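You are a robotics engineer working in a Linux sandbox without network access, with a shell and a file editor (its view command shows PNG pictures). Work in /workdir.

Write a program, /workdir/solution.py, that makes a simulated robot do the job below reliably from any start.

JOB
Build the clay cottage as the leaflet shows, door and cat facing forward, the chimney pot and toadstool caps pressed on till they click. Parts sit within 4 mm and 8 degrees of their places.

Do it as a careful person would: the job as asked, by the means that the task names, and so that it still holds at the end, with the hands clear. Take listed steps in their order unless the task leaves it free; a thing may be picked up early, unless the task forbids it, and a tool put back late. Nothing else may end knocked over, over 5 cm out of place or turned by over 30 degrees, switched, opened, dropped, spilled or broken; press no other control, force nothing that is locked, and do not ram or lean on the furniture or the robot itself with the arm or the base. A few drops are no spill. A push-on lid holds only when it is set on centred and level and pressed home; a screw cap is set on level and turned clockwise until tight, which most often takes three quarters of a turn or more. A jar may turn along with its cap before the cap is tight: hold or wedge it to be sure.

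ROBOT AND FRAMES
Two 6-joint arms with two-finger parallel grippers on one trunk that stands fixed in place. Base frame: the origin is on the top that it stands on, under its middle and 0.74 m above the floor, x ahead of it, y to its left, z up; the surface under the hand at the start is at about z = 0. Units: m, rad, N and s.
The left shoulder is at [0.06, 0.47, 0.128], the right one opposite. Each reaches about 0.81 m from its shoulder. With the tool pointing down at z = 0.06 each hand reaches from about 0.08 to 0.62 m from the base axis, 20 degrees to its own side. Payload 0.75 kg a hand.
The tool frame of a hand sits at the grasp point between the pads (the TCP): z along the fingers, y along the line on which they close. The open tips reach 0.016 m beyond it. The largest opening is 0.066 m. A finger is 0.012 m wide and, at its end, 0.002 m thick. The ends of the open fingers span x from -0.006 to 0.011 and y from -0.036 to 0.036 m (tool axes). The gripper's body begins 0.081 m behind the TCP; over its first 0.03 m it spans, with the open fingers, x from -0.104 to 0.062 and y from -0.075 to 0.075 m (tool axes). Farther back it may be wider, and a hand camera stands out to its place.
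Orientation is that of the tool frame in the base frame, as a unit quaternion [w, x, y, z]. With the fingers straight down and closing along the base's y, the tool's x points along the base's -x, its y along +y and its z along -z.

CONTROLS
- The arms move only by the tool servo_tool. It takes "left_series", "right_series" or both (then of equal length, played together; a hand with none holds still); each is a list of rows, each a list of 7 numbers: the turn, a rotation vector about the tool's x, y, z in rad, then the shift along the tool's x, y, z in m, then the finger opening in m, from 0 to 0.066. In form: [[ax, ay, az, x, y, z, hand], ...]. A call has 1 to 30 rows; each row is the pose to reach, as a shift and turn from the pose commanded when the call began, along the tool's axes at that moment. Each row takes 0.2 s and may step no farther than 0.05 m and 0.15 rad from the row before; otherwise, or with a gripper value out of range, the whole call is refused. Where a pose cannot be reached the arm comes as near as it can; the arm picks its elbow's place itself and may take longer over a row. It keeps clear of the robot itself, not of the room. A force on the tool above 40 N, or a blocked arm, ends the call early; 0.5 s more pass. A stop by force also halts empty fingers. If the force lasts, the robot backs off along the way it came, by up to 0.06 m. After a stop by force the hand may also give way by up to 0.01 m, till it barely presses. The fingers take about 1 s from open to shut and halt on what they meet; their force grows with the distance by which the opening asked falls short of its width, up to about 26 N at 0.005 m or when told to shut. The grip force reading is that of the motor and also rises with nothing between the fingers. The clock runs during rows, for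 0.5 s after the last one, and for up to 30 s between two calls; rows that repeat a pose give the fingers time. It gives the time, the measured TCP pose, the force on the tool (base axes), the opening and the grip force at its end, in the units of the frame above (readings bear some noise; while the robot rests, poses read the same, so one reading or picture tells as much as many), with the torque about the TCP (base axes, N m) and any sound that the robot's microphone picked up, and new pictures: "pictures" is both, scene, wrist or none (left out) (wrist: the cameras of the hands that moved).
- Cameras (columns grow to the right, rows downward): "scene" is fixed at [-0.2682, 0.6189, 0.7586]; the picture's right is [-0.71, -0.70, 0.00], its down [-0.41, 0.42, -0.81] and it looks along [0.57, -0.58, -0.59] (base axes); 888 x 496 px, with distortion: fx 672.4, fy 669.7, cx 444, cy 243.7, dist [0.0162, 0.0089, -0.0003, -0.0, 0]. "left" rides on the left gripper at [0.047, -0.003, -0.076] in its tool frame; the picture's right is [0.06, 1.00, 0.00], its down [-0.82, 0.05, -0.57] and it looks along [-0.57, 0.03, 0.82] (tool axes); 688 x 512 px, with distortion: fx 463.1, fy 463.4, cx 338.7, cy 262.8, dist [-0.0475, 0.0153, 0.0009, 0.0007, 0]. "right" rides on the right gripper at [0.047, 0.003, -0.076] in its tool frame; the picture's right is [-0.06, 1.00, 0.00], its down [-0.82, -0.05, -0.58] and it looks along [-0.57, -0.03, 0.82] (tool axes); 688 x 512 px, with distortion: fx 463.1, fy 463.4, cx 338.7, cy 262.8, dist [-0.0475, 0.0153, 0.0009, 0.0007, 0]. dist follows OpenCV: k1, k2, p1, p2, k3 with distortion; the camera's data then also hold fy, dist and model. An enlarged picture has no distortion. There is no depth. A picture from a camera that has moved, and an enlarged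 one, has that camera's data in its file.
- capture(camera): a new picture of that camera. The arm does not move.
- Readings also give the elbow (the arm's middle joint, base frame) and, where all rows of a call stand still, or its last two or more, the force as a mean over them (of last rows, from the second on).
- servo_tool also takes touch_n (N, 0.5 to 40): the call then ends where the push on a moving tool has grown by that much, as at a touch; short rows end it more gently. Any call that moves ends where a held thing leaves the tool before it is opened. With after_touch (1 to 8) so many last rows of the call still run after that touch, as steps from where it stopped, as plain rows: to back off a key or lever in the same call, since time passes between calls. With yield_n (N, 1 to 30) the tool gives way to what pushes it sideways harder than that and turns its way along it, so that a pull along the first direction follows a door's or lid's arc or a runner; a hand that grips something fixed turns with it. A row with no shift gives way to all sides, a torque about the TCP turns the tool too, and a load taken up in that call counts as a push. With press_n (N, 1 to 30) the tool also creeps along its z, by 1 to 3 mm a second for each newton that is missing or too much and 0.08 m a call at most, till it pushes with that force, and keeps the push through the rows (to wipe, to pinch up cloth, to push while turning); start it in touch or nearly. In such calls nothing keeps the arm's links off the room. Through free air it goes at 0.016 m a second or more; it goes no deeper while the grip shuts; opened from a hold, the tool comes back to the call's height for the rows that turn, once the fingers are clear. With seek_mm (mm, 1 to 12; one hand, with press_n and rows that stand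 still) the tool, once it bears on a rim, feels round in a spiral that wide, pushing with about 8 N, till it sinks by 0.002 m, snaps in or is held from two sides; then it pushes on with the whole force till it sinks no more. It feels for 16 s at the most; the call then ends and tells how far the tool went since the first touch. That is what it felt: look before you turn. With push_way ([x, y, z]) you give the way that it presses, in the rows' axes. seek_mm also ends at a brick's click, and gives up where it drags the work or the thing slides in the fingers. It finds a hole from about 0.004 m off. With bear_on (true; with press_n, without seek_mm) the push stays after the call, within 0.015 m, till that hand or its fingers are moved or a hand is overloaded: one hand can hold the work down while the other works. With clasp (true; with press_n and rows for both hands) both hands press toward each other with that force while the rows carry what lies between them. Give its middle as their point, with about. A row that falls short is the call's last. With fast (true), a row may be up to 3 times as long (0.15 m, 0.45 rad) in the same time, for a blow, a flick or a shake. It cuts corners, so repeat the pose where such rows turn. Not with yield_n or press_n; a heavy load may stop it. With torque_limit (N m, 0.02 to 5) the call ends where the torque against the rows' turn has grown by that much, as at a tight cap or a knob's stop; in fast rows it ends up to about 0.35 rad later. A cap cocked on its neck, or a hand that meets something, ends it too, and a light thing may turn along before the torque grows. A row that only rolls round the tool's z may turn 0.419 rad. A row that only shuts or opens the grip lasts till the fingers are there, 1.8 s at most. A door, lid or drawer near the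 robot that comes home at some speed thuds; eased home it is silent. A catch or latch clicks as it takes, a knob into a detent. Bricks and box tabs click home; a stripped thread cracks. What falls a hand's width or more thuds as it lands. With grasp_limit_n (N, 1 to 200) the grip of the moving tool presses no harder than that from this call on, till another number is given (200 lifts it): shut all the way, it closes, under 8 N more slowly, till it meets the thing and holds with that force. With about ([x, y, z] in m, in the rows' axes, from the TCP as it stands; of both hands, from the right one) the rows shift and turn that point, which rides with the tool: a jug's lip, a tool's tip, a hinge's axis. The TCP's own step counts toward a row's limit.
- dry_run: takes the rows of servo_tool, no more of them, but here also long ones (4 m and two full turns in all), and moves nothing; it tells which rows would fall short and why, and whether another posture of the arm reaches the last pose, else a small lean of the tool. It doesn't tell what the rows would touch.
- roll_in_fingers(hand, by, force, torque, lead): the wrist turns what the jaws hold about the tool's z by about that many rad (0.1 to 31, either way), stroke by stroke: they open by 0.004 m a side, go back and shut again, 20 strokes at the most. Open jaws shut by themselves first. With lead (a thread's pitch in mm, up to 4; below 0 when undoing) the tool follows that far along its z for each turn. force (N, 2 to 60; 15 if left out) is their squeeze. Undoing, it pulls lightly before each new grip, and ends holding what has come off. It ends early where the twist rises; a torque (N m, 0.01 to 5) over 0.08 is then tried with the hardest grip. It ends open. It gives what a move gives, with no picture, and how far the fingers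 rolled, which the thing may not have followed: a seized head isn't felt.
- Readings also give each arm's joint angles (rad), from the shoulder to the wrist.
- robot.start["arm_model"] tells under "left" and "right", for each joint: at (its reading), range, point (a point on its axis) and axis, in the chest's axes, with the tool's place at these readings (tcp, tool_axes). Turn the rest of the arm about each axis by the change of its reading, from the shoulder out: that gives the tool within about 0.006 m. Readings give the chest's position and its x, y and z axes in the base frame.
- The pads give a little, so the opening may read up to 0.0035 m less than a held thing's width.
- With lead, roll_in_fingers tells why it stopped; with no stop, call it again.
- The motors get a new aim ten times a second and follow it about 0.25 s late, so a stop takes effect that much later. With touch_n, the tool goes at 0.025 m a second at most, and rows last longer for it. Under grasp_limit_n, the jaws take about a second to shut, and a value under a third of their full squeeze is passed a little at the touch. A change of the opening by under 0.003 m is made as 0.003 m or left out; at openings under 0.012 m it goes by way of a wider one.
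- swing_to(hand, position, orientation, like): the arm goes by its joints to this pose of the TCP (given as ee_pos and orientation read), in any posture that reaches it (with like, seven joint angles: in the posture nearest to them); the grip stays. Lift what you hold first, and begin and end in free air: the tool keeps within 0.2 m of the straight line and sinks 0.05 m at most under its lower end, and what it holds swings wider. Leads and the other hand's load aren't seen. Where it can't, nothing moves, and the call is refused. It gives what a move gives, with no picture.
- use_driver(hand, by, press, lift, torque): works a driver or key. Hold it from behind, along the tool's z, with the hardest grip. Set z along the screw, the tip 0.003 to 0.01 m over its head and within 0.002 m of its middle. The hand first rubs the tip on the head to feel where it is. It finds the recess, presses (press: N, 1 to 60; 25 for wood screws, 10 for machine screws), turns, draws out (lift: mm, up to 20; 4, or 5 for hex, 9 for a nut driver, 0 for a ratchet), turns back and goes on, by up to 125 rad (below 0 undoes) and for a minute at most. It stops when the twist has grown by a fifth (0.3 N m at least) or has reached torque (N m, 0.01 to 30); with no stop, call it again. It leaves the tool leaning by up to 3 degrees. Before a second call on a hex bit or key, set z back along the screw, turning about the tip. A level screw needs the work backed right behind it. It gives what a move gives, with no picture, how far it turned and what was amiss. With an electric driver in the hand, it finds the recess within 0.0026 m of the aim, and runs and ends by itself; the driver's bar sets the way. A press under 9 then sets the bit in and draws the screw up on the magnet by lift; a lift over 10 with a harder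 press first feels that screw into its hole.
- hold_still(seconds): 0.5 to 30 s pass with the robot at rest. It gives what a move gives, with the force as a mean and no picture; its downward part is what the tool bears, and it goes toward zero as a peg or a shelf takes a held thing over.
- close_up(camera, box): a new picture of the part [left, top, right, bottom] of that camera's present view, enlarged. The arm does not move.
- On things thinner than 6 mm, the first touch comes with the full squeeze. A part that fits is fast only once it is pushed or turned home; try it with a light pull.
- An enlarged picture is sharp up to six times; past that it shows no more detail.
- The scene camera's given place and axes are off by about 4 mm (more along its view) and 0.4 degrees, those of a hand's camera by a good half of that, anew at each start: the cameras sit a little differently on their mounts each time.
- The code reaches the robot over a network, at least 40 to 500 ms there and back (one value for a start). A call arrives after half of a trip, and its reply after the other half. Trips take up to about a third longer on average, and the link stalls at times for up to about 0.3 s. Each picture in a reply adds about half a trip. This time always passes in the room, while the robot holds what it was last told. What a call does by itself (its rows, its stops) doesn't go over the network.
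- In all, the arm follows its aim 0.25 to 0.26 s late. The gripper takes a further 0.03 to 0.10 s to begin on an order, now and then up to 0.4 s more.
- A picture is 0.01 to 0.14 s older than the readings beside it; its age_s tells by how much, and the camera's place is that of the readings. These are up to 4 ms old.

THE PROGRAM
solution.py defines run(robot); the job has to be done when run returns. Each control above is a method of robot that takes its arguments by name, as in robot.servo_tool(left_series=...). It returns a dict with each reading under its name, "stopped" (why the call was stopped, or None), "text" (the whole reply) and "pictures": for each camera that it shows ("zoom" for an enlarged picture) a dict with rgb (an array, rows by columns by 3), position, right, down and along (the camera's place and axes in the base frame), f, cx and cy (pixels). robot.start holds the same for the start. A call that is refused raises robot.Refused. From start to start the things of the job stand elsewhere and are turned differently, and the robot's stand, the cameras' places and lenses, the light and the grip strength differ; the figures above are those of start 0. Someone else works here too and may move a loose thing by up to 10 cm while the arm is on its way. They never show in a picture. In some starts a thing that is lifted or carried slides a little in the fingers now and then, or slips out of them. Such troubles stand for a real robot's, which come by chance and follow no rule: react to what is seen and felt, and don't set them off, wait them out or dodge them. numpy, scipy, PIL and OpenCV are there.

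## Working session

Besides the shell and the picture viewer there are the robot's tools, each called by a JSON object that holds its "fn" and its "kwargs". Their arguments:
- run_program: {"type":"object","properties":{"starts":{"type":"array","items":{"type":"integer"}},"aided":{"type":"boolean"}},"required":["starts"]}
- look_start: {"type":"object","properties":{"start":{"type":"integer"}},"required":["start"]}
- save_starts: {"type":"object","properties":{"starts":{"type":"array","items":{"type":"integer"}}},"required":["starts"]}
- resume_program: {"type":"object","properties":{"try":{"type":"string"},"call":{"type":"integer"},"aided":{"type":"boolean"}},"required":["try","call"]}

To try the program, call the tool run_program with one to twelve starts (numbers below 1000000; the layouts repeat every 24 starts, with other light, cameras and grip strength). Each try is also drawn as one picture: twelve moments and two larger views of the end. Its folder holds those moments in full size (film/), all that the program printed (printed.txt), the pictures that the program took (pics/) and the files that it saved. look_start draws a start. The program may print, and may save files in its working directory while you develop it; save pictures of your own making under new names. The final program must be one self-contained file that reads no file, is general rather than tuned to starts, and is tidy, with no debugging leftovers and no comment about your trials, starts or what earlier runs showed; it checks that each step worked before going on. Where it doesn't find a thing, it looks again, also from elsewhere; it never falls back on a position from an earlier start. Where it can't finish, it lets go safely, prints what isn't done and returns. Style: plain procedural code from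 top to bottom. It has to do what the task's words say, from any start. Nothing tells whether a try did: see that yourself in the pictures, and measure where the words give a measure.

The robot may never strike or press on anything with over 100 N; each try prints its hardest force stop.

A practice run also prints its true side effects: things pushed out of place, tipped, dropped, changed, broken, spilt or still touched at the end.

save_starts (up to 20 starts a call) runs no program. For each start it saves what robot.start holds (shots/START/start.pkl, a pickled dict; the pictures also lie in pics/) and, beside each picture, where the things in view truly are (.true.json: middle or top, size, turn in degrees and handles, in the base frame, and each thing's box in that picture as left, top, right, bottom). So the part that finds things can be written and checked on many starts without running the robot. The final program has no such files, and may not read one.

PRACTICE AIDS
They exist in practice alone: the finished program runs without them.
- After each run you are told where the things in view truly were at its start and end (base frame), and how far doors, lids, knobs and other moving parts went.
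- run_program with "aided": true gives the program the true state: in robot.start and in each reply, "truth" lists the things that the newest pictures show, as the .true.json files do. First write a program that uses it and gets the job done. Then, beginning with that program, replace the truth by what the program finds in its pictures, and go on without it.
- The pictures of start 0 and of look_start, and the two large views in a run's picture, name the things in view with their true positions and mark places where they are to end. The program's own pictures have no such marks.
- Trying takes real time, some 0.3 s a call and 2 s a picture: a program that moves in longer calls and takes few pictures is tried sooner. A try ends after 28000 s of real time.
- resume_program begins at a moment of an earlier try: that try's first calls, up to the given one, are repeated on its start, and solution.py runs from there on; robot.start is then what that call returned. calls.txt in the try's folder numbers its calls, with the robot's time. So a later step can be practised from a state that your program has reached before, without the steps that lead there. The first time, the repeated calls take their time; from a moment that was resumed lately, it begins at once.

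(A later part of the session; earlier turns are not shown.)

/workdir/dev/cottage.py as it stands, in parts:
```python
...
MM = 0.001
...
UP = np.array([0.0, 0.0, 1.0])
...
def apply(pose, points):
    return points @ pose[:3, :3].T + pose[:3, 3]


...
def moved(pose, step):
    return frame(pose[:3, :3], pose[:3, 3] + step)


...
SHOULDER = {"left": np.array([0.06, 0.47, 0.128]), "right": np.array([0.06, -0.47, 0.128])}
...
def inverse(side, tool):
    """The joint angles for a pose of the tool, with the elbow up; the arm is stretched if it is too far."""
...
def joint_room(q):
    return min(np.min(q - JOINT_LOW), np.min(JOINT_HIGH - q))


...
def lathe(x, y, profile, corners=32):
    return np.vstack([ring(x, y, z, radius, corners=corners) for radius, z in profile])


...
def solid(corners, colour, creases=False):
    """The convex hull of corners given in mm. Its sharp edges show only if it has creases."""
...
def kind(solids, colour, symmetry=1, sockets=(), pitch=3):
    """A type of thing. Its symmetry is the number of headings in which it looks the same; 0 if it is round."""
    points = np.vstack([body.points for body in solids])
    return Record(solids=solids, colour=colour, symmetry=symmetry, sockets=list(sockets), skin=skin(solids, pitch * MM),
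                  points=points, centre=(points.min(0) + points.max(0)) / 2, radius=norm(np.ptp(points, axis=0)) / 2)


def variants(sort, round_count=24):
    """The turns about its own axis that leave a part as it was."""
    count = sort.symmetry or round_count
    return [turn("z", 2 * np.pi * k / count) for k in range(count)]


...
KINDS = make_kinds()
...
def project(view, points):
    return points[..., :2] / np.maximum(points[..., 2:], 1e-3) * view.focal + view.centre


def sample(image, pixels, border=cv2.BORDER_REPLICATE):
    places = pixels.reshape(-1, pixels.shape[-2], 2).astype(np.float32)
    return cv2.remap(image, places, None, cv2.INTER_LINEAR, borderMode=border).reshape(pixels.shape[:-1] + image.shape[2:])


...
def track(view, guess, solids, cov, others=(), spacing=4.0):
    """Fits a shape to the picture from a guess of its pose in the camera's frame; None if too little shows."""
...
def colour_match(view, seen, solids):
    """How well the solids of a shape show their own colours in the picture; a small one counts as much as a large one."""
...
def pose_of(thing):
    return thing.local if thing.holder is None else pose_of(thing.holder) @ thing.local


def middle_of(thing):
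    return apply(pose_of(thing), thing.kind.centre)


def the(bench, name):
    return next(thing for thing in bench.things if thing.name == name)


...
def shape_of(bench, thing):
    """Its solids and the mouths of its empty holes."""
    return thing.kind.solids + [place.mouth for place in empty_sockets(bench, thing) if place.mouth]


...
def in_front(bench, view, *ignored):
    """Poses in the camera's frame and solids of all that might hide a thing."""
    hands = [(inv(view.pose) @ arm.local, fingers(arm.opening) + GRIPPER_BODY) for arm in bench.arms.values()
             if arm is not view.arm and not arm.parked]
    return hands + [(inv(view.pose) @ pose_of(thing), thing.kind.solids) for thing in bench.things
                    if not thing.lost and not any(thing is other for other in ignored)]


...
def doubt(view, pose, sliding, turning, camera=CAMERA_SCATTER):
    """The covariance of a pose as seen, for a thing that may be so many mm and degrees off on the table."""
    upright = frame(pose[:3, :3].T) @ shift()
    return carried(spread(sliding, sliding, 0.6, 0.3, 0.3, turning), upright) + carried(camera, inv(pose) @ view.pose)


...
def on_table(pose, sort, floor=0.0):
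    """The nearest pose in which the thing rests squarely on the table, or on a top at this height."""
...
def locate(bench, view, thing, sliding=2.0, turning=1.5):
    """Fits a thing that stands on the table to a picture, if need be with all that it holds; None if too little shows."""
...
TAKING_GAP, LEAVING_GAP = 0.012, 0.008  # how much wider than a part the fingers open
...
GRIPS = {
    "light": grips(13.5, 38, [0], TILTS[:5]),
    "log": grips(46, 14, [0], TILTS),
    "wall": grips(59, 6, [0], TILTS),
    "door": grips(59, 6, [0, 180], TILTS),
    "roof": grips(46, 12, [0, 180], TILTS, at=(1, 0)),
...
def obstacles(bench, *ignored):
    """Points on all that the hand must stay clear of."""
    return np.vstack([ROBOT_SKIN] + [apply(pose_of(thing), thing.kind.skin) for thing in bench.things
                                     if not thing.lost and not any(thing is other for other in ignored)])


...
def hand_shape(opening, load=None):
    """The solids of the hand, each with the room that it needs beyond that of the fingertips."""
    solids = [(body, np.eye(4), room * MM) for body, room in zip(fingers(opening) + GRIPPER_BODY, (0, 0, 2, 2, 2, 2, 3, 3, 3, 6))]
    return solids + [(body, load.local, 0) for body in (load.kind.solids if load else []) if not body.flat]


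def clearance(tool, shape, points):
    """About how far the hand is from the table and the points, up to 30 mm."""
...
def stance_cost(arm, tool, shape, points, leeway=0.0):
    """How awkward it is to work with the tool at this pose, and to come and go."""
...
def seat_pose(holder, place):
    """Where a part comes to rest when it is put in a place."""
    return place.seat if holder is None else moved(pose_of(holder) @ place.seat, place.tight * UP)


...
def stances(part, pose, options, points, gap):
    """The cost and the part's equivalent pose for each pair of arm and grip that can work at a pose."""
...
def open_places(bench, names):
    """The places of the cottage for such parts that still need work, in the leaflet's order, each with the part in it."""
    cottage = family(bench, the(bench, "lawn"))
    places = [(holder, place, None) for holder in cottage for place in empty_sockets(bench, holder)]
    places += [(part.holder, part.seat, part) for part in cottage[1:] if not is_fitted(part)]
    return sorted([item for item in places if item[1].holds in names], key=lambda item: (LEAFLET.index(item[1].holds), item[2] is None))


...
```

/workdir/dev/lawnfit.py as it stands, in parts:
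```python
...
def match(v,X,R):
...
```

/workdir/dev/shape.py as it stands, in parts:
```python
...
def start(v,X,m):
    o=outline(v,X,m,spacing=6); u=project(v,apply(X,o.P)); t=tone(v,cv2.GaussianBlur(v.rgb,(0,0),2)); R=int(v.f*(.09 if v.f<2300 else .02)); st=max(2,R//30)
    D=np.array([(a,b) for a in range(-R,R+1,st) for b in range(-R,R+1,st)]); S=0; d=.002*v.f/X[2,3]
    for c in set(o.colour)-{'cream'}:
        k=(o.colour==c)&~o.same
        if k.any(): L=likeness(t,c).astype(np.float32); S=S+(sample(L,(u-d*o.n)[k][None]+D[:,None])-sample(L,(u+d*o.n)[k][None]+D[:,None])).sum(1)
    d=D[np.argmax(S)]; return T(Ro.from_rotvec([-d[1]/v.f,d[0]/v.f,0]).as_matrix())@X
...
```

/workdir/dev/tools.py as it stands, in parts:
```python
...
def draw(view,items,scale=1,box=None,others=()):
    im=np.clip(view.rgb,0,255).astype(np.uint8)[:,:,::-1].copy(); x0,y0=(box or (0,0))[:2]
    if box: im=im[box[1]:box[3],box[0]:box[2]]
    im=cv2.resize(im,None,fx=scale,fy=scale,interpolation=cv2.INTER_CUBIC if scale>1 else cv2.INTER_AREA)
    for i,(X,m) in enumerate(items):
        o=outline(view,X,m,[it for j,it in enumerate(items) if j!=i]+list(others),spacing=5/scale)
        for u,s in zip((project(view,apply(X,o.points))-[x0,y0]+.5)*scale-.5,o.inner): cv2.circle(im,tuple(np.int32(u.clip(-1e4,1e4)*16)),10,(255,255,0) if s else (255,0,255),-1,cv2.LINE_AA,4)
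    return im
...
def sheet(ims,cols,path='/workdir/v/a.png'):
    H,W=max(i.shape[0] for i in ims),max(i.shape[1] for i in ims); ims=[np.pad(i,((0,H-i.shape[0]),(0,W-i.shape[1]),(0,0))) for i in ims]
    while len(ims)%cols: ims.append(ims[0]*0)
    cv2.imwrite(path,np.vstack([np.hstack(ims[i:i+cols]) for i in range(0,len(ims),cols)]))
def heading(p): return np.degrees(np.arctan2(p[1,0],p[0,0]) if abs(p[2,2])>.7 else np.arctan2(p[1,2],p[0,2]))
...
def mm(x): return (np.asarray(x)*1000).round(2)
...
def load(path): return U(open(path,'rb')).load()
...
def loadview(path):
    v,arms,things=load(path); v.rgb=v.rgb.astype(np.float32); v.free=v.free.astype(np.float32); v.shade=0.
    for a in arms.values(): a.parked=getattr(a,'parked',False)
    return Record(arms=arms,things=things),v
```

```bash
cd /workdir; cat > /tmp/t.py <<'E'
import sys; sys.path.insert(0,'/workdir/dev')
from tools import *
for f in ('024_start15/st/373','024_start17/st/417','024_start22/st/387'):
    arms,things=load('/workdir/runs/%s.pkl'%f)
    b=Record(arms=arms,things=things,clicks=0,robot=Record(Refused=KeyError))
    part=the(b,'pot'); print(f,mm(middle_of(part)),heading(part.local),part.local[:3,2],part.local[2,:3])
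    pts=obstacles(b,part); opts=list(product(arms.values(),GRIPS['pot']))
    print([(s.arm.side,round(np.degrees(np.arccos(-s.grip.tool[2,2]))),round(s.cost,1)) for s in stances(part,pose_of(part),opts,pts,TAKING_GAP)])
    h,p,_=open_places(b,['pot'])[0]
    print([(s.arm.side,round(np.degrees(np.arccos(-s.grip.tool[2,2]))),round(s.cost,1)) for s in stances(part,seat_pose(h,p),opts,pts,LEAVING_GAP)])
E
python3 /tmp/t.py; grep "WAY pot" runs/024*/log.txt
```

```text
024_start15/st/373 [ 380.64 -154.9     8.69] 44.52929483441956 [0.71 0.7  0.07] [-1.    0.    0.07]
[]
[('left', 75, np.float64(2.0)), ('left', 65, np.float64(2.0)), ('left', 55, np.float64(2.0)), ('left', 45, np.float64(2.1)), ('left', 90, np.float64(5.9)), ('left', 10, np.float64(3.2)), ('left', 10, np.float64(2.8)), ('left', 45, np.float64(2.1)), ('left', 55, np.float64(2.1)), ('right', 65, np.float64(6.0)), ('right', 55, np.float64(3.7)), ('right', 45, np.float64(2.3)), ('right', 0, np.float64(2.1)), ('right', 10, np.float64(2.1)), ('right', 10, np.float64(1.8)), ('right', 45, np.float64(2.2)), ('right', 55, np.float64(2.5))]
024_start17/st/417 [ 212.38 -465.2     8.69] 9.60864429028774 [0.98 0.17 0.07] [-1.    0.    0.07]
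[]
[('left', 75, np.float64(3.4)), ('left', 65, np.float64(3.7)), ('left', 55, np.float64(3.5)), ('left', 45, np.float64(2.8)), ('left', 45, np.float64(2.6)), ('left', 55, np.float64(3.5)), ('right', 75, np.float64(2.0)), ('right', 65, np.float64(2.0)), ('right', 55, np.float64(2.0)), ('right', 45, np.float64(2.0)), ('right', 90, np.float64(2.3)), ('right', 0, np.float64(1.9)), ('right', 10, np.float64(2.0)), ('right', 10, np.float64(1.8)), ('right', 45, np.float64(2.1)), ('right', 55, np.float64(2.2))]
024_start22/st/387 [ 583.47 -344.24    8.9 ] 158.9830670844523 [-0.93  0.36  0.04] [-1.    0.    0.04]
[]
[('left', 75, np.float64(2.7)), ('left', 65, np.float64(2.6)), ('left', 55, np.float64(2.3)), ('left', 45, np.float64(2.3)), ('left', 90, np.float64(4.7)), ('left', 45, np.float64(2.1)), ('left', 55, np.float64(2.2)), ('right', 75, np.float64(2.0)), ('right', 65, np.float64(2.0)), ('right', 55, np.float64(2.0)), ('right', 45, np.float64(2.0)), ('right', 0, np.float64(1.9)), ('right', 10, np.float64(2.0)), ('right', 10, np.float64(1.8)), ('right', 45, np.float64(2.1)), ('right', 55, np.float64(2.1))]
runs/024_start14/log.txt:    WAY pot [ 2.4  0.2 25.5] [178.8  -0.1  -7. ] [0.34, 0.55]
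runs/024_start15/log.txt:    WAY pot [ 1.7 -0.   0.1] [-0.1 -4.1  0. ] [0.58, 0.31]
runs/024_start17/log.txt:    WAY pot [ 1.8 -0.1  0.7] [ 0.1 -4.3 -0. ] [0.45, 0.31]
runs/024_start18/log.txt:    WAY pot [ 1.  -0.  -0.6] [0.3 2.  0. ] [0.49, 0.27]
runs/024_start20/log.txt:    WAY pot [ 1.2  0.1 26.7] [179.9  -0.    2.8] [0.28, 0.5]
runs/024_start21/log.txt:    WAY pot [ 2.4 -0.3  0.9] [-0.7 -4.8  0.1] [0.54, 0.27]
runs/024_start22/log.txt:    WAY pot [ 1.1  0.4 -0.8] [-0.9 -2.3  0. ] [0.59, 0.38]
```

```bash
cd /workdir; cat > /tmp/t.py <<'E'
import sys; sys.path.insert(0,'/workdir/dev')
from tools import *
for f in ('024_start15/st/373','024_start17/st/417','024_start22/st/387'):
    arms,things=load('/workdir/runs/%s.pkl'%f)
    b=Record(arms=arms,things=things,clicks=0,robot=Record(Refused=KeyError))
    part=the(b,'pot'); print(f,mm(middle_of(part)),[(t.name,mm(middle_of(t))[:2].round().tolist(),round(heading(t.local))) for t in things if t.holder is None and norm(middle_of(t)-middle_of(part))<.3])
    pts=obstacles(b,part)
    for arm in arms.values():
      if norm(middle_of(part)-SHOULDER[arm.side])<.8:
        for g in GRIPS['pot']:
            for spin in variants(part.kind):
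                tool=pose_of(part)@spin@g.tool
                if abs(tool[2,1])<.12 and tool[2,2]<-.3:
                    sh=hand_shape(g.width+TAKING_GAP); q=inverse(arm.side,moved(tool,.05*UP))
                    print('  ',arm.side,round(np.degrees(np.arccos(-g.tool[2,2]))),'tilt',round(np.degrees(np.arccos(-tool[2,2]))),q,'room %.2f'%joint_room(q),[round(1e3*clearance(tool,[s],pts)) for s in sh],'%.1f'%stance_cost(arm,tool,sh,pts))
E
python3 /tmp/t.py
```

```text
024_start15/st/373 [ 380.64 -154.9     8.69] [('lawn', [224.0, -84.0], 13), ('stand', [225.0, -338.0], 1), ('leaflet', [543.0, -115.0], 3), ('cap', [422.0, -318.0], 3), ('cat', [342.0, -235.0], -99), ('pot', [381.0, -155.0], 45), ('stem', [277.0, -216.0], 11), ('stem', [320.0, -444.0], -12)]
   left 75 tilt 11 [-1.05  1.17  0.2  -0.19  1.72  1.29] room -0.10 [11, 11, 29, 30, 30, 30, 30, 30, 30, 30] inf
   left 65 tilt 21 [-0.99  1.18  0.2  -0.36  1.68  1.32] room -0.10 [10, 10, 30, 30, 30, 30, 21, 30, 30, 30] inf
   left 55 tilt 31 [-0.94  1.2   0.2  -0.53  1.64  1.35] room -0.10 [9, 9, 30, 30, 30, 21, 14, 30, 19, 30] inf
   left 45 tilt 41 [-0.9   1.23  0.2  -0.71  1.61  1.4 ] room -0.10 [8, 8, 29, 29, 30, 13, 0, 30, 8, 14] inf
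   left 110 tilt 24 [-1.22  1.2   0.2   0.4   1.9   1.25] room -0.10 [10, 10, 19, 18, 30, 19, 16, 18, 30, 30] inf
   left 90 tilt 4 [-1.12  1.17  0.2   0.07  1.8   1.26] room -0.10 [11, 11, 25, 30, 30, 30, 30, 30, 30, 30] inf
   left 45 tilt 41 [-0.89  1.24  0.2  -0.71  1.61 -1.73] room -0.10 [8, 8, 19, 25, 10, 30, 0, -24, 30, 9] inf
   left 55 tilt 31 [-0.94  1.21  0.2  -0.54  1.64 -1.78] room -0.10 [9, 9, 30, 30, 19, 30, 11, -10, 30, 30] inf
   right 75 tilt 11 [0.78 0.52 1.35 0.   1.46 3.14] room -0.14 [11, 11, 29, 30, 30, 30, 30, 30, 30, 30] inf
   right 65 tilt 21 [0.78 0.66 1.14 0.   1.71 3.14] room -0.14 [10, 10, 30, 30, 30, 30, 21, 30, 30, 30] inf
   right 55 tilt 31 [ 0.78  0.82  0.89 -0.    1.97  3.14] room -0.14 [9, 9, 30, 30, 30, 21, 14, 30, 19, 30] inf
   right 45 tilt 41 [ 0.78  1.03  0.56 -0.    2.26  3.14] room -0.14 [8, 8, 29, 29, 30, 13, 0, 30, 8, 14] inf
   right 110 tilt 24 [0.78 0.15 1.98 0.   0.58 3.14] room -0.14 [10, 10, 19, 18, 30, 19, 16, 18, 30, 30] inf
   right 90 tilt 4 [0.78 0.33 1.64 0.   1.09 3.14] room -0.14 [11, 11, 25, 30, 30, 30, 30, 30, 30, 30] inf
   right 45 tilt 41 [ 0.78  1.09  0.46 -0.    2.31 -0.  ] room -0.16 [8, 8, 19, 25, 10, 30, 0, -24, 30, 9] inf
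   right 55 tilt 31 [ 0.78  0.86  0.84 -0.    1.99 -0.  ] room 0.16 [9, 9, 30, 30, 19, 30, 11, -10, 30, 30] inf
024_start17/st/417 [ 212.38 -465.2     8.69] [('stand', [266.0, -390.0], 0), ('cap', [442.0, -352.0], -8), ('cap', [404.0, -286.0], 1), ('cat', [379.0, -441.0], -75), ('pot', [212.0, -465.0], 10), ('stem', [293.0, -316.0], 12)]
   right 75 tilt 11 [ 0.06 -0.42  2.53 -0.02  1.21  3.04] room -0.04 [4, 11, 21, 25, 30, 30, 30, 4, 30, 30] inf
   right 65 tilt 21 [ 0.08 -0.27  2.44 -0.03  1.32  3.06] room -0.06 [2, 10, 16, 22, 30, 30, 30, 23, 30, 30] inf
   right 55 tilt 31 [ 0.09 -0.12  2.36 -0.04  1.43  3.08] room -0.08 [0, 9, 12, 21, 29, 30, 30, 30, 21, 30] inf
   right 45 tilt 41 [ 0.1   0.03  2.28 -0.05  1.54  3.09] room -0.09 [-3, 8, 7, 19, 21, 22, 20, 30, 9, 30] inf
   right 110 tilt 24 [-0.17 -1.03  2.87  0.17  0.91  2.72] room 0.18 [8, 10, 16, 21, 10, 16, 2, -23, 30, -35] inf
   right 90 tilt 4 [ 0.01 -0.67  2.68  0.01  1.06  2.98] room 0.02 [6, 11, 27, 30, 30, 30, 30, -23, 30, 27] inf
   right 45 tilt 41 [ 0.1   0.06  2.27 -0.05  1.53 -0.05] room 0.62 [8, -3, 18, 5, 18, 17, 18, -16, 30, 30] inf
   right 55 tilt 31 [ 0.09 -0.09  2.34 -0.04  1.42 -0.06] room 0.71 [9, -2, 19, 10, 28, 25, 29, 6, 30, 30] inf
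024_start22/st/387 [ 583.47 -344.24    8.9 ] [('cap', [410.0, -172.0], -6), ('cat', [413.0, -268.0], 66), ('pot', [583.0, -344.0], 159), ('stem', [409.0, -398.0], 10), ('stem', [364.0, -249.0], -6)]
   right 75 tilt 13 [ 0.29  0.57  1.26 -0.15  1.14  0.7 ] room 0.63 [11, 11, 30, 30, 30, 23, -3, 30, 18, 8] inf
   right 65 tilt 23 [ 0.33  0.49  1.44 -0.32  0.93  0.85] room 0.71 [10, 10, 30, 30, 30, 15, -7, 30, 17, 2] inf
   right 55 tilt 33 [ 0.38  0.44  1.59 -0.56  0.76  1.09] room 0.56 [9, 9, 30, 30, 30, 13, -13, 24, 14, -1] inf
   right 45 tilt 43 [ 0.43  0.41  1.72 -0.92  0.65  1.45] room 0.45 [9, 9, 28, 28, 30, 14, -19, 20, 13, -2] inf
   right 110 tilt 22 [0.16 1.17 0.2  0.22 2.11 0.61] room -0.10 [10, 10, 30, 30, 30, 30, 30, 30, 30, 30] inf
   right 90 tilt 2 [0.22 0.76 0.91 0.02 1.5  0.59] room 0.44 [12, 12, 30, 30, 30, 30, 17, 30, 26, 21] inf
   right 45 tilt 43 [ 0.44  0.41  1.75 -0.94  0.65 -1.66] room 0.45 [9, 9, 24, 24, 14, 30, -19, -8, 29, -1] inf
   right 55 tilt 33 [ 0.39  0.43  1.62 -0.58  0.74 -2.02] room 0.54 [9, 9, 30, 30, 13, 30, -15, 12, 30, -2] inf
```

```bash
cd /workdir; awk '/pick roof/,/no hand can carry/' runs/024_start19/log.txt | cut -c1-200 | tail -n 42
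```

```text
  pick roof #359 t=545
   snap #361 left
    obs roof s0.64 n301 sh0.37 st1.9 [-1.4 -1.6  1.7] [0.5 0.5 0.2] 
      glide #363 free by [ 6.5  2.7 -8.6] miss [-1.3 -0.5  0.6] F [-4.2, 3.7, 0.5] 
      glide #364 free by [  7.    6.  -14.5] miss [-0.5 -2.2 -1. ] F [-1.3, 1.1, 2.0] 
      glide #365 free by [ 4.8  6.3 -9.5] miss [ 0.  -1.4 -0.3] F [-0.7, -0.1, 2.1] 
      glide #367 TOUCH by [0. 0. 8.] miss [-1.7  0.4 -4. ] F [1.2, -1.1, -6.5] 
      glide #368 free by [ 0.  0. 25.] miss [-1.2  1.2 -3. ] F [1.4, -1.2, -6.2] 
   snap #369 left
    load roof True w11.6 | 0.59 [ 0.2  0.  -0.4] [-0.  -0.3 -0.2] | 0.59 [ 0.2  0.  -0.5] [-0.  -0.4 -0.2]
  put roof #369 t=558
   snap #373 left
    load roof False w11.6 | 0.20 [ 0.3  0.3 -0.3] [-0.3 -0.2 -0.2] | 0.56 [ 0.1  0.1 -6.6] [ 0.1 -0.2 -0. ]
 TROUBLE #373 the roof may have slid in the fingers
BRING ['roof'] #373
  examine #373
   snap #376 left
   snap #377 right
    SIDE roof True [-0.   0.2 -6.5] [0.  0.2 0.1] [0.37, 1.14, 1.22, 1.22, 1.21]
 plan roof left cost 0.9 grip 30.0 to lawn [-25.   15.   66.5] cpu 0.0
  put roof #378 t=573
   STOPPED #379 swing_to stopped (left hand): the held thing left the tool; the commanded pose is now the measured one None
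 TROUBLE #379 the left hand was stopped: stopped (left hand): the held thing left the tool; the commanded pose is now the measured one
BRING ['roof'] #379
 TROUBLE #379 the roof has left the fingers
BRING ['roof'] #381
  find roof #381 t=578
   snap #384 right
   snap #386 right
    obs roof s0.15 n153 sh0.39 st0.9 [0.3 1.8 0. ] [ 0.  -0.   0.2] 
    obs roof s0.57 n95 sh0.23 st2.7 [15.1 -9.6 -0.2] [-0.2 -0.2 -0.1] (7, 6)
    WAY roof [ 15.4 -10.1  -0.2] [-0.8 -1.8 -0.3] [0.58, 0.47]
 TROUBLE #386 no hand can carry the roof to its place
```

```bash
cd /workdir; awk '/BRING \[.stem.\]/{n++} n>=2' runs/024_start21/log.txt | grep -v glide | head -n 42 | cut -c1-170; grep "^survey" runs/024_start21/log.txt; grep -B3 "stem is not where" runs/024_start18/log.txt runs/023_start{3,12}/log.txt | grep "obs\|snap" | cut -c1-150
```

```text
BRING ['stem'] #518
 plan stem right cost 3.7 grip 10.0 to lawn [60. 50.  5.] cpu 5.1
  pick stem #518 t=833
   snap #522 right
    obs stem s0.24 n78 sh0.81 st1.1 [ 1.1  1.4 -0.4] [-0.   0.1 -0.1] 
    obs stem s0.23 n78 sh0.81 st0.7 [ 1.1  1.5 -0.3] [-0.   0.1 -2. ] (7, 6)
 TROUBLE #522 the stem is not where it was
BRING ['stem'] #523
  find stem #523 t=846
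   snap #525 right
 plan stem right cost 3.7 grip 10.0 to lawn [60. 50.  5.] cpu 5.1
  pick stem #525 t=850
   snap #527 right
    obs stem s0.22 n76 sh0.80 st1.4 [ 1.6  1.7 -0.5] [-0.1  0.1  0.1] 
    obs stem s0.21 n76 sh0.80 st0.7 [ 1.6  1.8 -0.4] [-0.1  0.1  0.8] (7, 6)
 TROUBLE #527 the stem is not where it was
BRING ['stem'] #528
  find stem #528 t=860
   snap #530 right
 plan stem right cost 3.7 grip 10.0 to lawn [60. 50.  5.] cpu 5.0
  pick stem #530 t=863
   snap #532 right
    obs stem s0.23 n78 sh0.81 st1.3 [ 1.2  1.7 -0.5] [-0.1  0.1  0. ] 
    obs stem s0.23 n77 sh0.80 st0.7 [ 1.2  1.8 -0.3] [-0.1  0.1 -0.9] (7, 6)
 TROUBLE #532 the stem is not where it was
BRING ['stem'] #533
  find stem #533 t=874
   snap #535 right
 plan stem right cost 3.7 grip 10.0 to lawn [60. 50.  5.] cpu 5.1
  pick stem #535 t=877
   snap #537 right
    obs stem s0.23 n75 sh0.79 st1.3 [ 1.3  1.7 -0.5] [-0.1  0.1  0. ] 
    obs stem s0.23 n77 sh0.81 st0.7 [ 1.3  1.8 -0.4] [-0.1  0.1  0.4] (7, 6)
 TROUBLE #537 the stem is not where it was
BRING ['stem'] #538
  find stem #538 t=887
   snap #540 right
 plan stem right cost 3.7 grip 10.0 to lawn [60. 50.  5.] cpu 5.0
  pick stem #540 t=890
   snap #542 right
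    obs stem s0.23 n76 sh0.80 st1.3 [ 1.5  1.6 -0.5] [-0.1  0.1  0.1] 
    obs stem s0.23 n76 sh0.80 st0.7 [ 1.5  1.7 -0.3] [-0.1  0.1  1.1] (7, 6)
survey [('lawn', [187.0, -145.0], 103), ('rack', [264.0, 89.0], 0), ('stand', [269.0, -392.0], 0), ('roof', [537.0, 141.0], 179), ('leaflet', [603.0, -228.0], -3), ('cap', [372.0, -173.0], -6), ('cap', [235.0, -524.0], -3), ('cat', [165.0, -395.0], 67), ('pot', [383.0, -321.0], 64), ('light', [229.0, 250.0], 7), ('stem', [365.0, -368.0], 10), ('stem', [416.0, -474.0], 15)]
runs/024_start18/log.txt-   snap #434 right
runs/024_start18/log.txt-    obs stem s0.04 n77 sh0.80 st0.4 [-0.6 -0.5 -0. ] [-0.  0.  0.] 
runs/024_start18/log.txt-    obs stem s0.04 n77 sh0.80 st0.3 [ 2. -1.  0.] [-0.  -0.   0.1] (7, 6)
runs/024_start18/log.txt-   snap #439 right
runs/024_start18/log.txt-    obs stem s0.06 n60 sh0.62 st0.3 [0.6 0.1 0.1] [ 0. -0. -0.] 
runs/024_start18/log.txt-    obs stem s0.06 n68 sh0.72 st1.4 [8.9 3.9 0. ] [ 0. -0.  0.] (7, 6)
runs/024_start18/log.txt-   snap #448 right
runs/024_start18/log.txt-    obs stem s0.06 n73 sh0.74 st1.5 [ 0.4 -3.  -0.2] [-0.  0. -0.] 
runs/024_start18/log.txt-    obs stem s0.06 n70 sh0.71 st0.8 [ 0.5 -5.5 -0. ] [-0.   0.1  0. ] (7, 6)
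runs/024_start18/log.txt-   snap #453 right
runs/024_start18/log.txt-    obs stem s0.04 n79 sh0.81 st1.1 [ 2.3 -0.5 -0. ] [-0. -0. -0.] 
runs/024_start18/log.txt-    obs stem s0.10 n78 sh0.78 st1.6 [  2.7 -10.8  -0. ] [-0.   0.   0.6] (7, 6)
runs/024_start18/log.txt-   snap #487 right
runs/024_start18/log.txt-    obs stem s0.23 n81 sh0.84 st0.6 [ 0.3 -0.9  0.1] [ 0.1 -0.1  0. ] 
runs/024_start18/log.txt-    obs stem s0.23 n80 sh0.83 st0.5 [ 0.3 -0.9 -0. ] [ 0.1 -0.1  0.7] (7, 6)
runs/024_start18/log.txt-   snap #492 right
runs/024_start18/log.txt-    obs stem s0.24 n78 sh0.81 st0.4 [ 0.5 -0.3 -0.1] [ 0.  -0.1  0. ] 
runs/024_start18/log.txt-    obs stem s0.24 n78 sh0.81 st0.4 [ 0.5 -0.3 -0.1] [ 0.  -0.1  0.4] (7, 6)
runs/023_start3/log.txt-   snap #501 right
runs/023_start3/log.txt-    obs stem s0.27 n87 sh0.84 st0.4 [-0.5  0.6 -0.1] [-0.  0. -0.] 
runs/023_start3/log.txt-    obs stem s0.27 n87 sh0.84 st0.2 [-0.5  0.7 -0.1] [-0.   0.  -0.1] (7, 6)
runs/023_start12/log.txt-   snap #494 right
runs/023_start12/log.txt-    obs stem s0.25 n83 sh0.82 st0.7 [ 0.4  0.5 -0.5] [-0.  -0.  -0.1] 
runs/023_start12/log.txt-    obs stem s0.26 n85 sh0.84 st0.5 [ 0.4  0.6 -0.3] [-0.  -0.  -1.3] (7, 6)
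```

```bash
cd /workdir; python3 - <<'E'
import sys; sys.path.insert(0,'/workdir/dev')
from tools import *
ims=[]
for f in ('024_start21:522','024_start18:434','024_start18:439','024_start18:487','023_start12:494'):
    b,v=loadview('/workdir/runs/%s/ov/%s.pkl'%tuple(f.split(':')))
    im=draw(v,[(inv(v.pose)@pose_of(t),shape_of(b,t)) for t in b.things if t.lost],2,(200,0,490,260)); ims.append(im)
b,v=loadview('/workdir/runs/024_start19/ov/386.pkl'); ims.append(draw(v,[(inv(v.pose)@pose_of(t),shape_of(b,t)) for t in b.things],.85))
sheet(ims,3)
E
```

```text
(no output)
```

View /workdir/v/a.png

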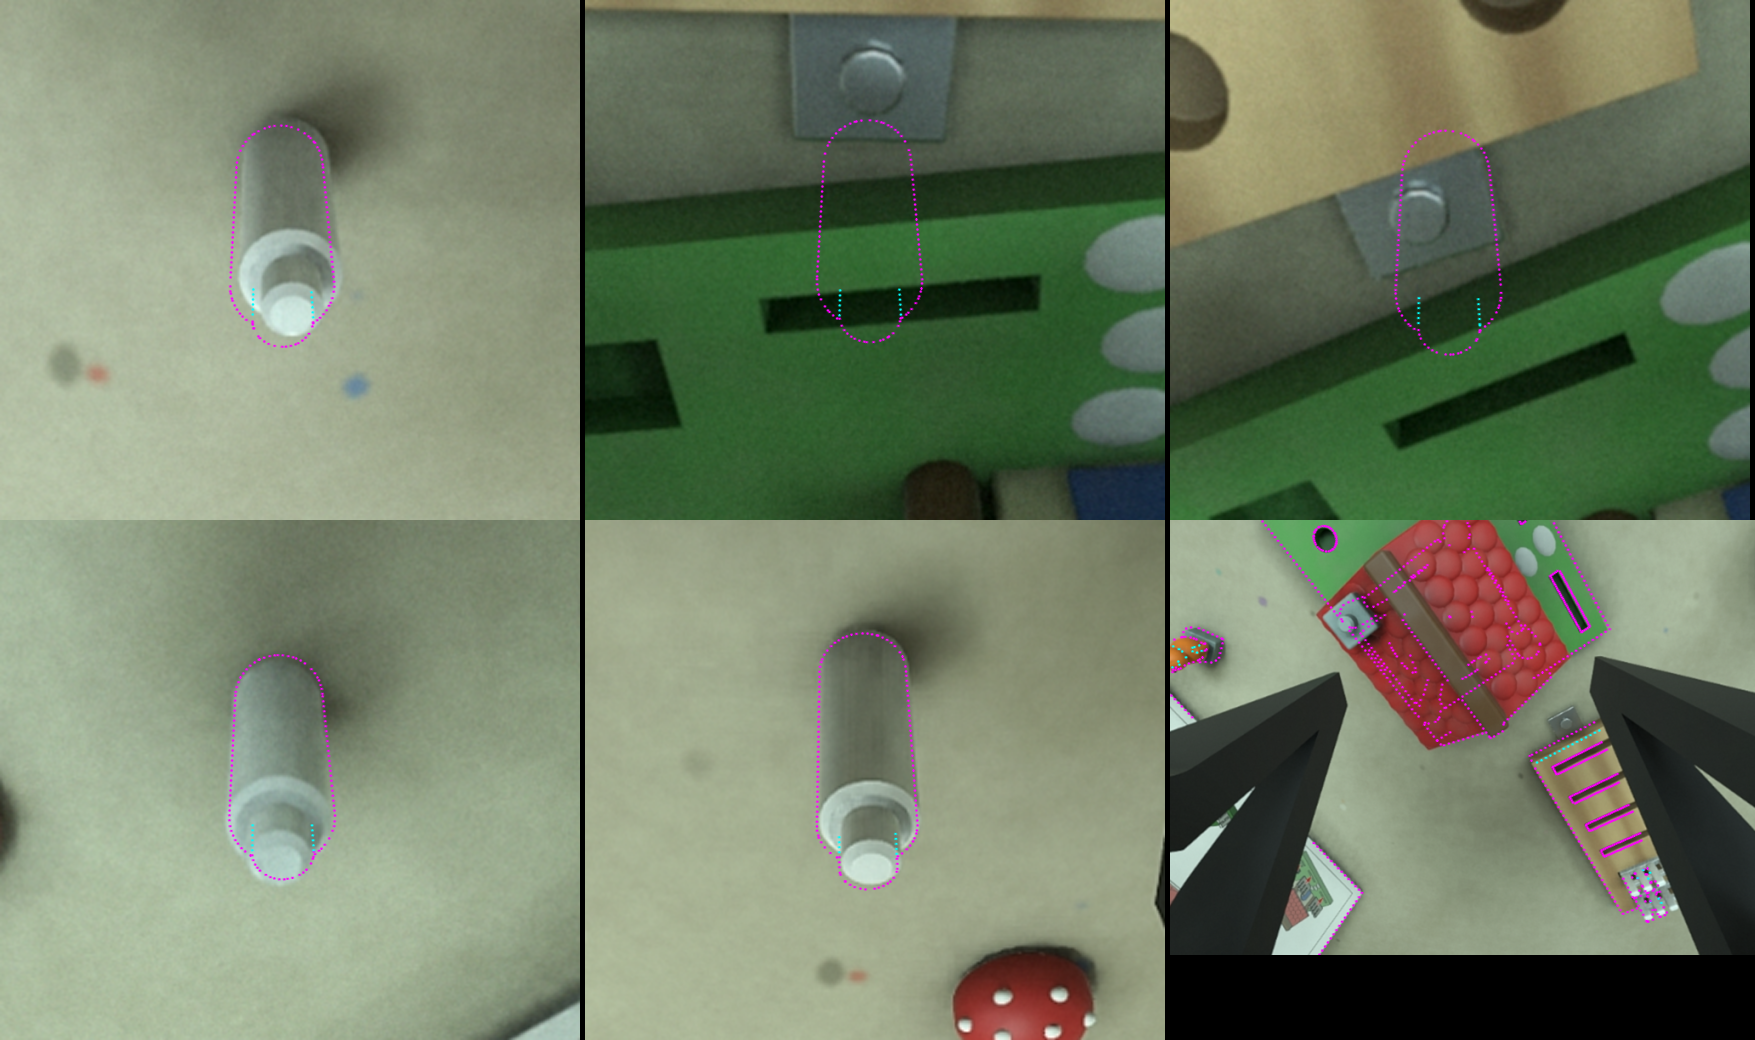

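```bash
cd /workdir
python3 - <<'E'
import pickle
st=pickle.load(open('/workdir/shots/0/start.pkl','rb'))
m=st['arm_model']['right']; print(type(m), m.keys() if hasattr(m,'keys') else '')
print([ (j['range']) for j in (m['joints'] if 'joints' in m else [])])
E
cat > dev/obs.py <<'E'
"""Offline re-run of the 'obs NAME' fits: python3 dev/obs.py NAME [pattern]"""
import os; os.environ['OMP_NUM_THREADS']=os.environ['OPENBLAS_NUM_THREADS']='1'
import sys; sys.path.insert(0,'/workdir/dev')
from tools import *
import re
def cases(name,pat='02[2-9]*',most=4):
    for d in sorted(glob.glob('/workdir/runs/'+pat)):
        last=None; seen=set()
        for l in open(d+'/log.txt'):
            m=re.match(r'\s*snap #(\d+)',l)
            if m: last=m.group(1)
            if l.startswith('    obs '+name) and last not in seen and len(seen)<most and os.path.exists(d+'/ov/%s.pkl'%last):
                seen.add(last); b,v=loadview(d+'/ov/%s.pkl'%last)
                c=[t for t in b.things if t.name==name and t.holder is None]
                if c:
                    t=min(c,key=lambda t:norm(project(v,apply(inv(v.pose),middle_of(t)))-[344,150])); t.lost=False
                    yield d[-11:]+':'+last,b,v,t
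if __name__=='__main__':
    print(' '.join('%s %.2f'%(tag[-11:],(lambda f:f.score if f else 0)(locate(b,v,t))) for tag,b,v,t in cases(*sys.argv[1:])))
E
cat > /tmp/t.py <<'E'
import sys; sys.path.insert(0,'/workdir/dev')
from obs import *
old=KINDS['stem'].solids
new=[solid(lathe(0,0,[(7,0),(7,37.6)]),'white',True),solid(lathe(0,0,[(3.9,37),(3.9,45.6)]),'white',True)]
ims=[]
for tag,b,v,t in cases('stem'):
    out=[]
    for solids,sh in ((old,0),(old,.4),(new,0),(new,.4)):
        v.shade=sh; pose=on_table(t.local,t.kind,t.floor); f=track(v,inv(v.pose)@pose,solids,doubt(v,pose,2,1.5),in_front(b,v,t)); out.append('%.2f'%f.score if f else '-')
    print(tag,*out,'%.2f'%colour_match(v,f.seen,solids) if f else '',end=' | ')
    if f and len(ims)<12: u=project(v,apply(f.seen,t.kind.centre)).astype(int); ims.append(draw(v,[(f.seen,new)],2.5,(u[0]-50,max(u[1]-70,0),u[0]+50,u[1]+75)))
sheet(ims,6)
E
python3 /tmp/t.py
```

```text
<class 'dict'> dict_keys(['at', 'range', 'point', 'axis', 'slides', 'tcp', 'tool_axes'])
[]
/022_start0:483 0.53 0.54 0.51 0.53 0.97 | /022_start0:521 0.25 0.32 0.23 0.29 0.68 | /022_start0:526 0.28 0.33 0.26 0.31 0.69 | /022_start2:469 0.48 0.49 0.46 0.47 0.99 | /022_start2:504 0.31 0.36 0.24 0.27 0.89 | /022_start4:612 0.46 0.52 0.34 0.38 0.91 | /022_start4:645 0.40 0.46 0.31 0.34 0.89 | /022_start5:569 0.46 0.53 0.36 0.42 0.90 | /022_start5:615 0.48 0.48 0.47 0.48 0.98 | /022_start7:498 0.50 0.52 0.48 0.49 0.98 | /022_start7:531 0.34 0.40 0.28 0.31 0.86 | 023_start12:462 0.54 0.56 0.52 0.54 0.98 | 023_start12:494 0.25 0.31 0.23 0.29 0.64 | 023_start12:499 0.45 0.50 0.35 0.39 0.94 | 023_start13:523 0.38 0.44 0.33 0.37 0.96 | 023_start13:555 0.52 0.53 0.48 0.50 0.98 | 023_start13:580 0.51 0.52 0.48 0.50 0.98 | 023_start13:583 0.30 0.33 0.29 0.32 0.87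 | 023_start29:792 0.48 0.55 0.39 0.46 0.90 | 023_start29:827 0.52 0.53 0.52 0.53 0.99 | /023_start3:467 0.53 0.54 0.50 0.51 0.99 | /023_start3:501 0.27 0.33 0.27 0.32 0.70 | /023_start3:506 0.27 0.34 0.26 0.32 0.69 | 023_start31:431 0.52 0.53 0.49 0.51 0.97 | 023_start31:457 0.30 0.35 0.28 0.32 0.83 | /023_start6:616 0.52 0.53 0.49 0.50 0.99 | /023_start6:647 0.36 0.43 0.30 0.35 0.86 | /023_start8:482 0.48 0.48 0.47 0.47 0.99 | /023_start8:511 0.37 0.43 0.29 0.34 0.89 | 024_start14:458 0.43 0.48 0.33 0.36 0.93 | 024_start14:486 0.42 0.49 0.35 0.39 0.90 | 024_start18:434 0.04 0.03 0.03 0.04 0.05 | 024_start18:439 0.06 0.07 0.05 0.07 0.39 | 024_start18:448 0.06 0.06 0.05 0.07 0.36 | 024_start18:453 0.04 0.05 0.03 0.04 0.15 | 024_start20:452 0.42 0.47 0.35 0.38 0.95 | 024_start20:480 0.35 0.41 0.30 0.35 0.79 | 024_start21:489 0.28 0.33 0.26 0.31 0.87 | 024_start21:522 0.24 0.30 0.23 0.28 0.74 | 024_start21:527 0.22 0.28 0.22 0.27 0.73 | 024_start21:532 0.23 0.28 0.22 0.27 0.73 | 
```

```bash
cd /workdir; python3 - <<'E'
import sys; sys.path.insert(0,'/workdir/dev')
from tools import *
st=pickle.load(open('/workdir/shots/0/start.pkl','rb'))
print(st['arm_model']['right']['range'],st['arm_model']['left']['range'])
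# bracket geometry
pts=[]
ims=[]
for f in ('024_start18:434','024_start19:386','024_start21:489'):
    b,v=loadview('/workdir/runs/%s/ov/%s.pkl'%tuple(f.split(':')))
def top(b,v,t,ext=(-70,70,-140,140),s=3,z=.001):
    X,Y=np.meshgrid(np.arange(ext[0],ext[1],1/s),np.arange(ext[3],ext[2],-1/s)); P=np.dstack([X*MM,Y*MM,X*0+z])
    im=sample(v.rgb,project(v,apply(inv(v.pose)@t.local,P)),cv2.BORDER_CONSTANT).clip(0,255).astype(np.uint8)[:,:,::-1].copy()
    for k in range(-140,141,10):
        cv2.line(im,(int((0-ext[0])*s)+(50 if k%50 else 42),int((ext[3]-k)*s)),(int((0-ext[0])*s)+60,int((ext[3]-k)*s)),(0,0,255),1)
    return im
best={}
for f in sorted(glob.glob('/workdir/runs/024_start20/ov/*.pkl')):
    b,v=loadview(f)
    for name,y in (('rack',.112),('rack',-.112),('stand',.076),('stand',-.076)):
        t=the(b,name); p=apply(inv(v.pose)@t.local,np.array([0,y,0])); u=project(v,p)
        if 40<u[0]<650 and 20<u[1]<490 and v.free[int(u[1]),int(u[0])]>0 and p[2]>0:
            eye=(inv(t.local)@v.pose)[:3,3]; w=p[2]+(0 if eye[1]/y>1 else 1)
            if w<best.get((name,y),(9,))[0]: best[name,y]=(w,top(b,v,t))
sheet([x[1] for x in best.values()],4)
E
```

```text
[[-3.05433, 3.05433], [-1.81514, 1.22173], [0.0, 0.0], [0.03491, 3.10669], [-3.05433, 3.05433], [-1.8326, 2.19911], [-3.05433, 3.05433]] [[-3.05433, 3.05433], [-1.81514, 1.22173], [0.0, 0.0], [0.03491, 3.10669], [-3.05433, 3.05433], [-1.8326, 2.19911], [-3.05433, 3.05433]]
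```

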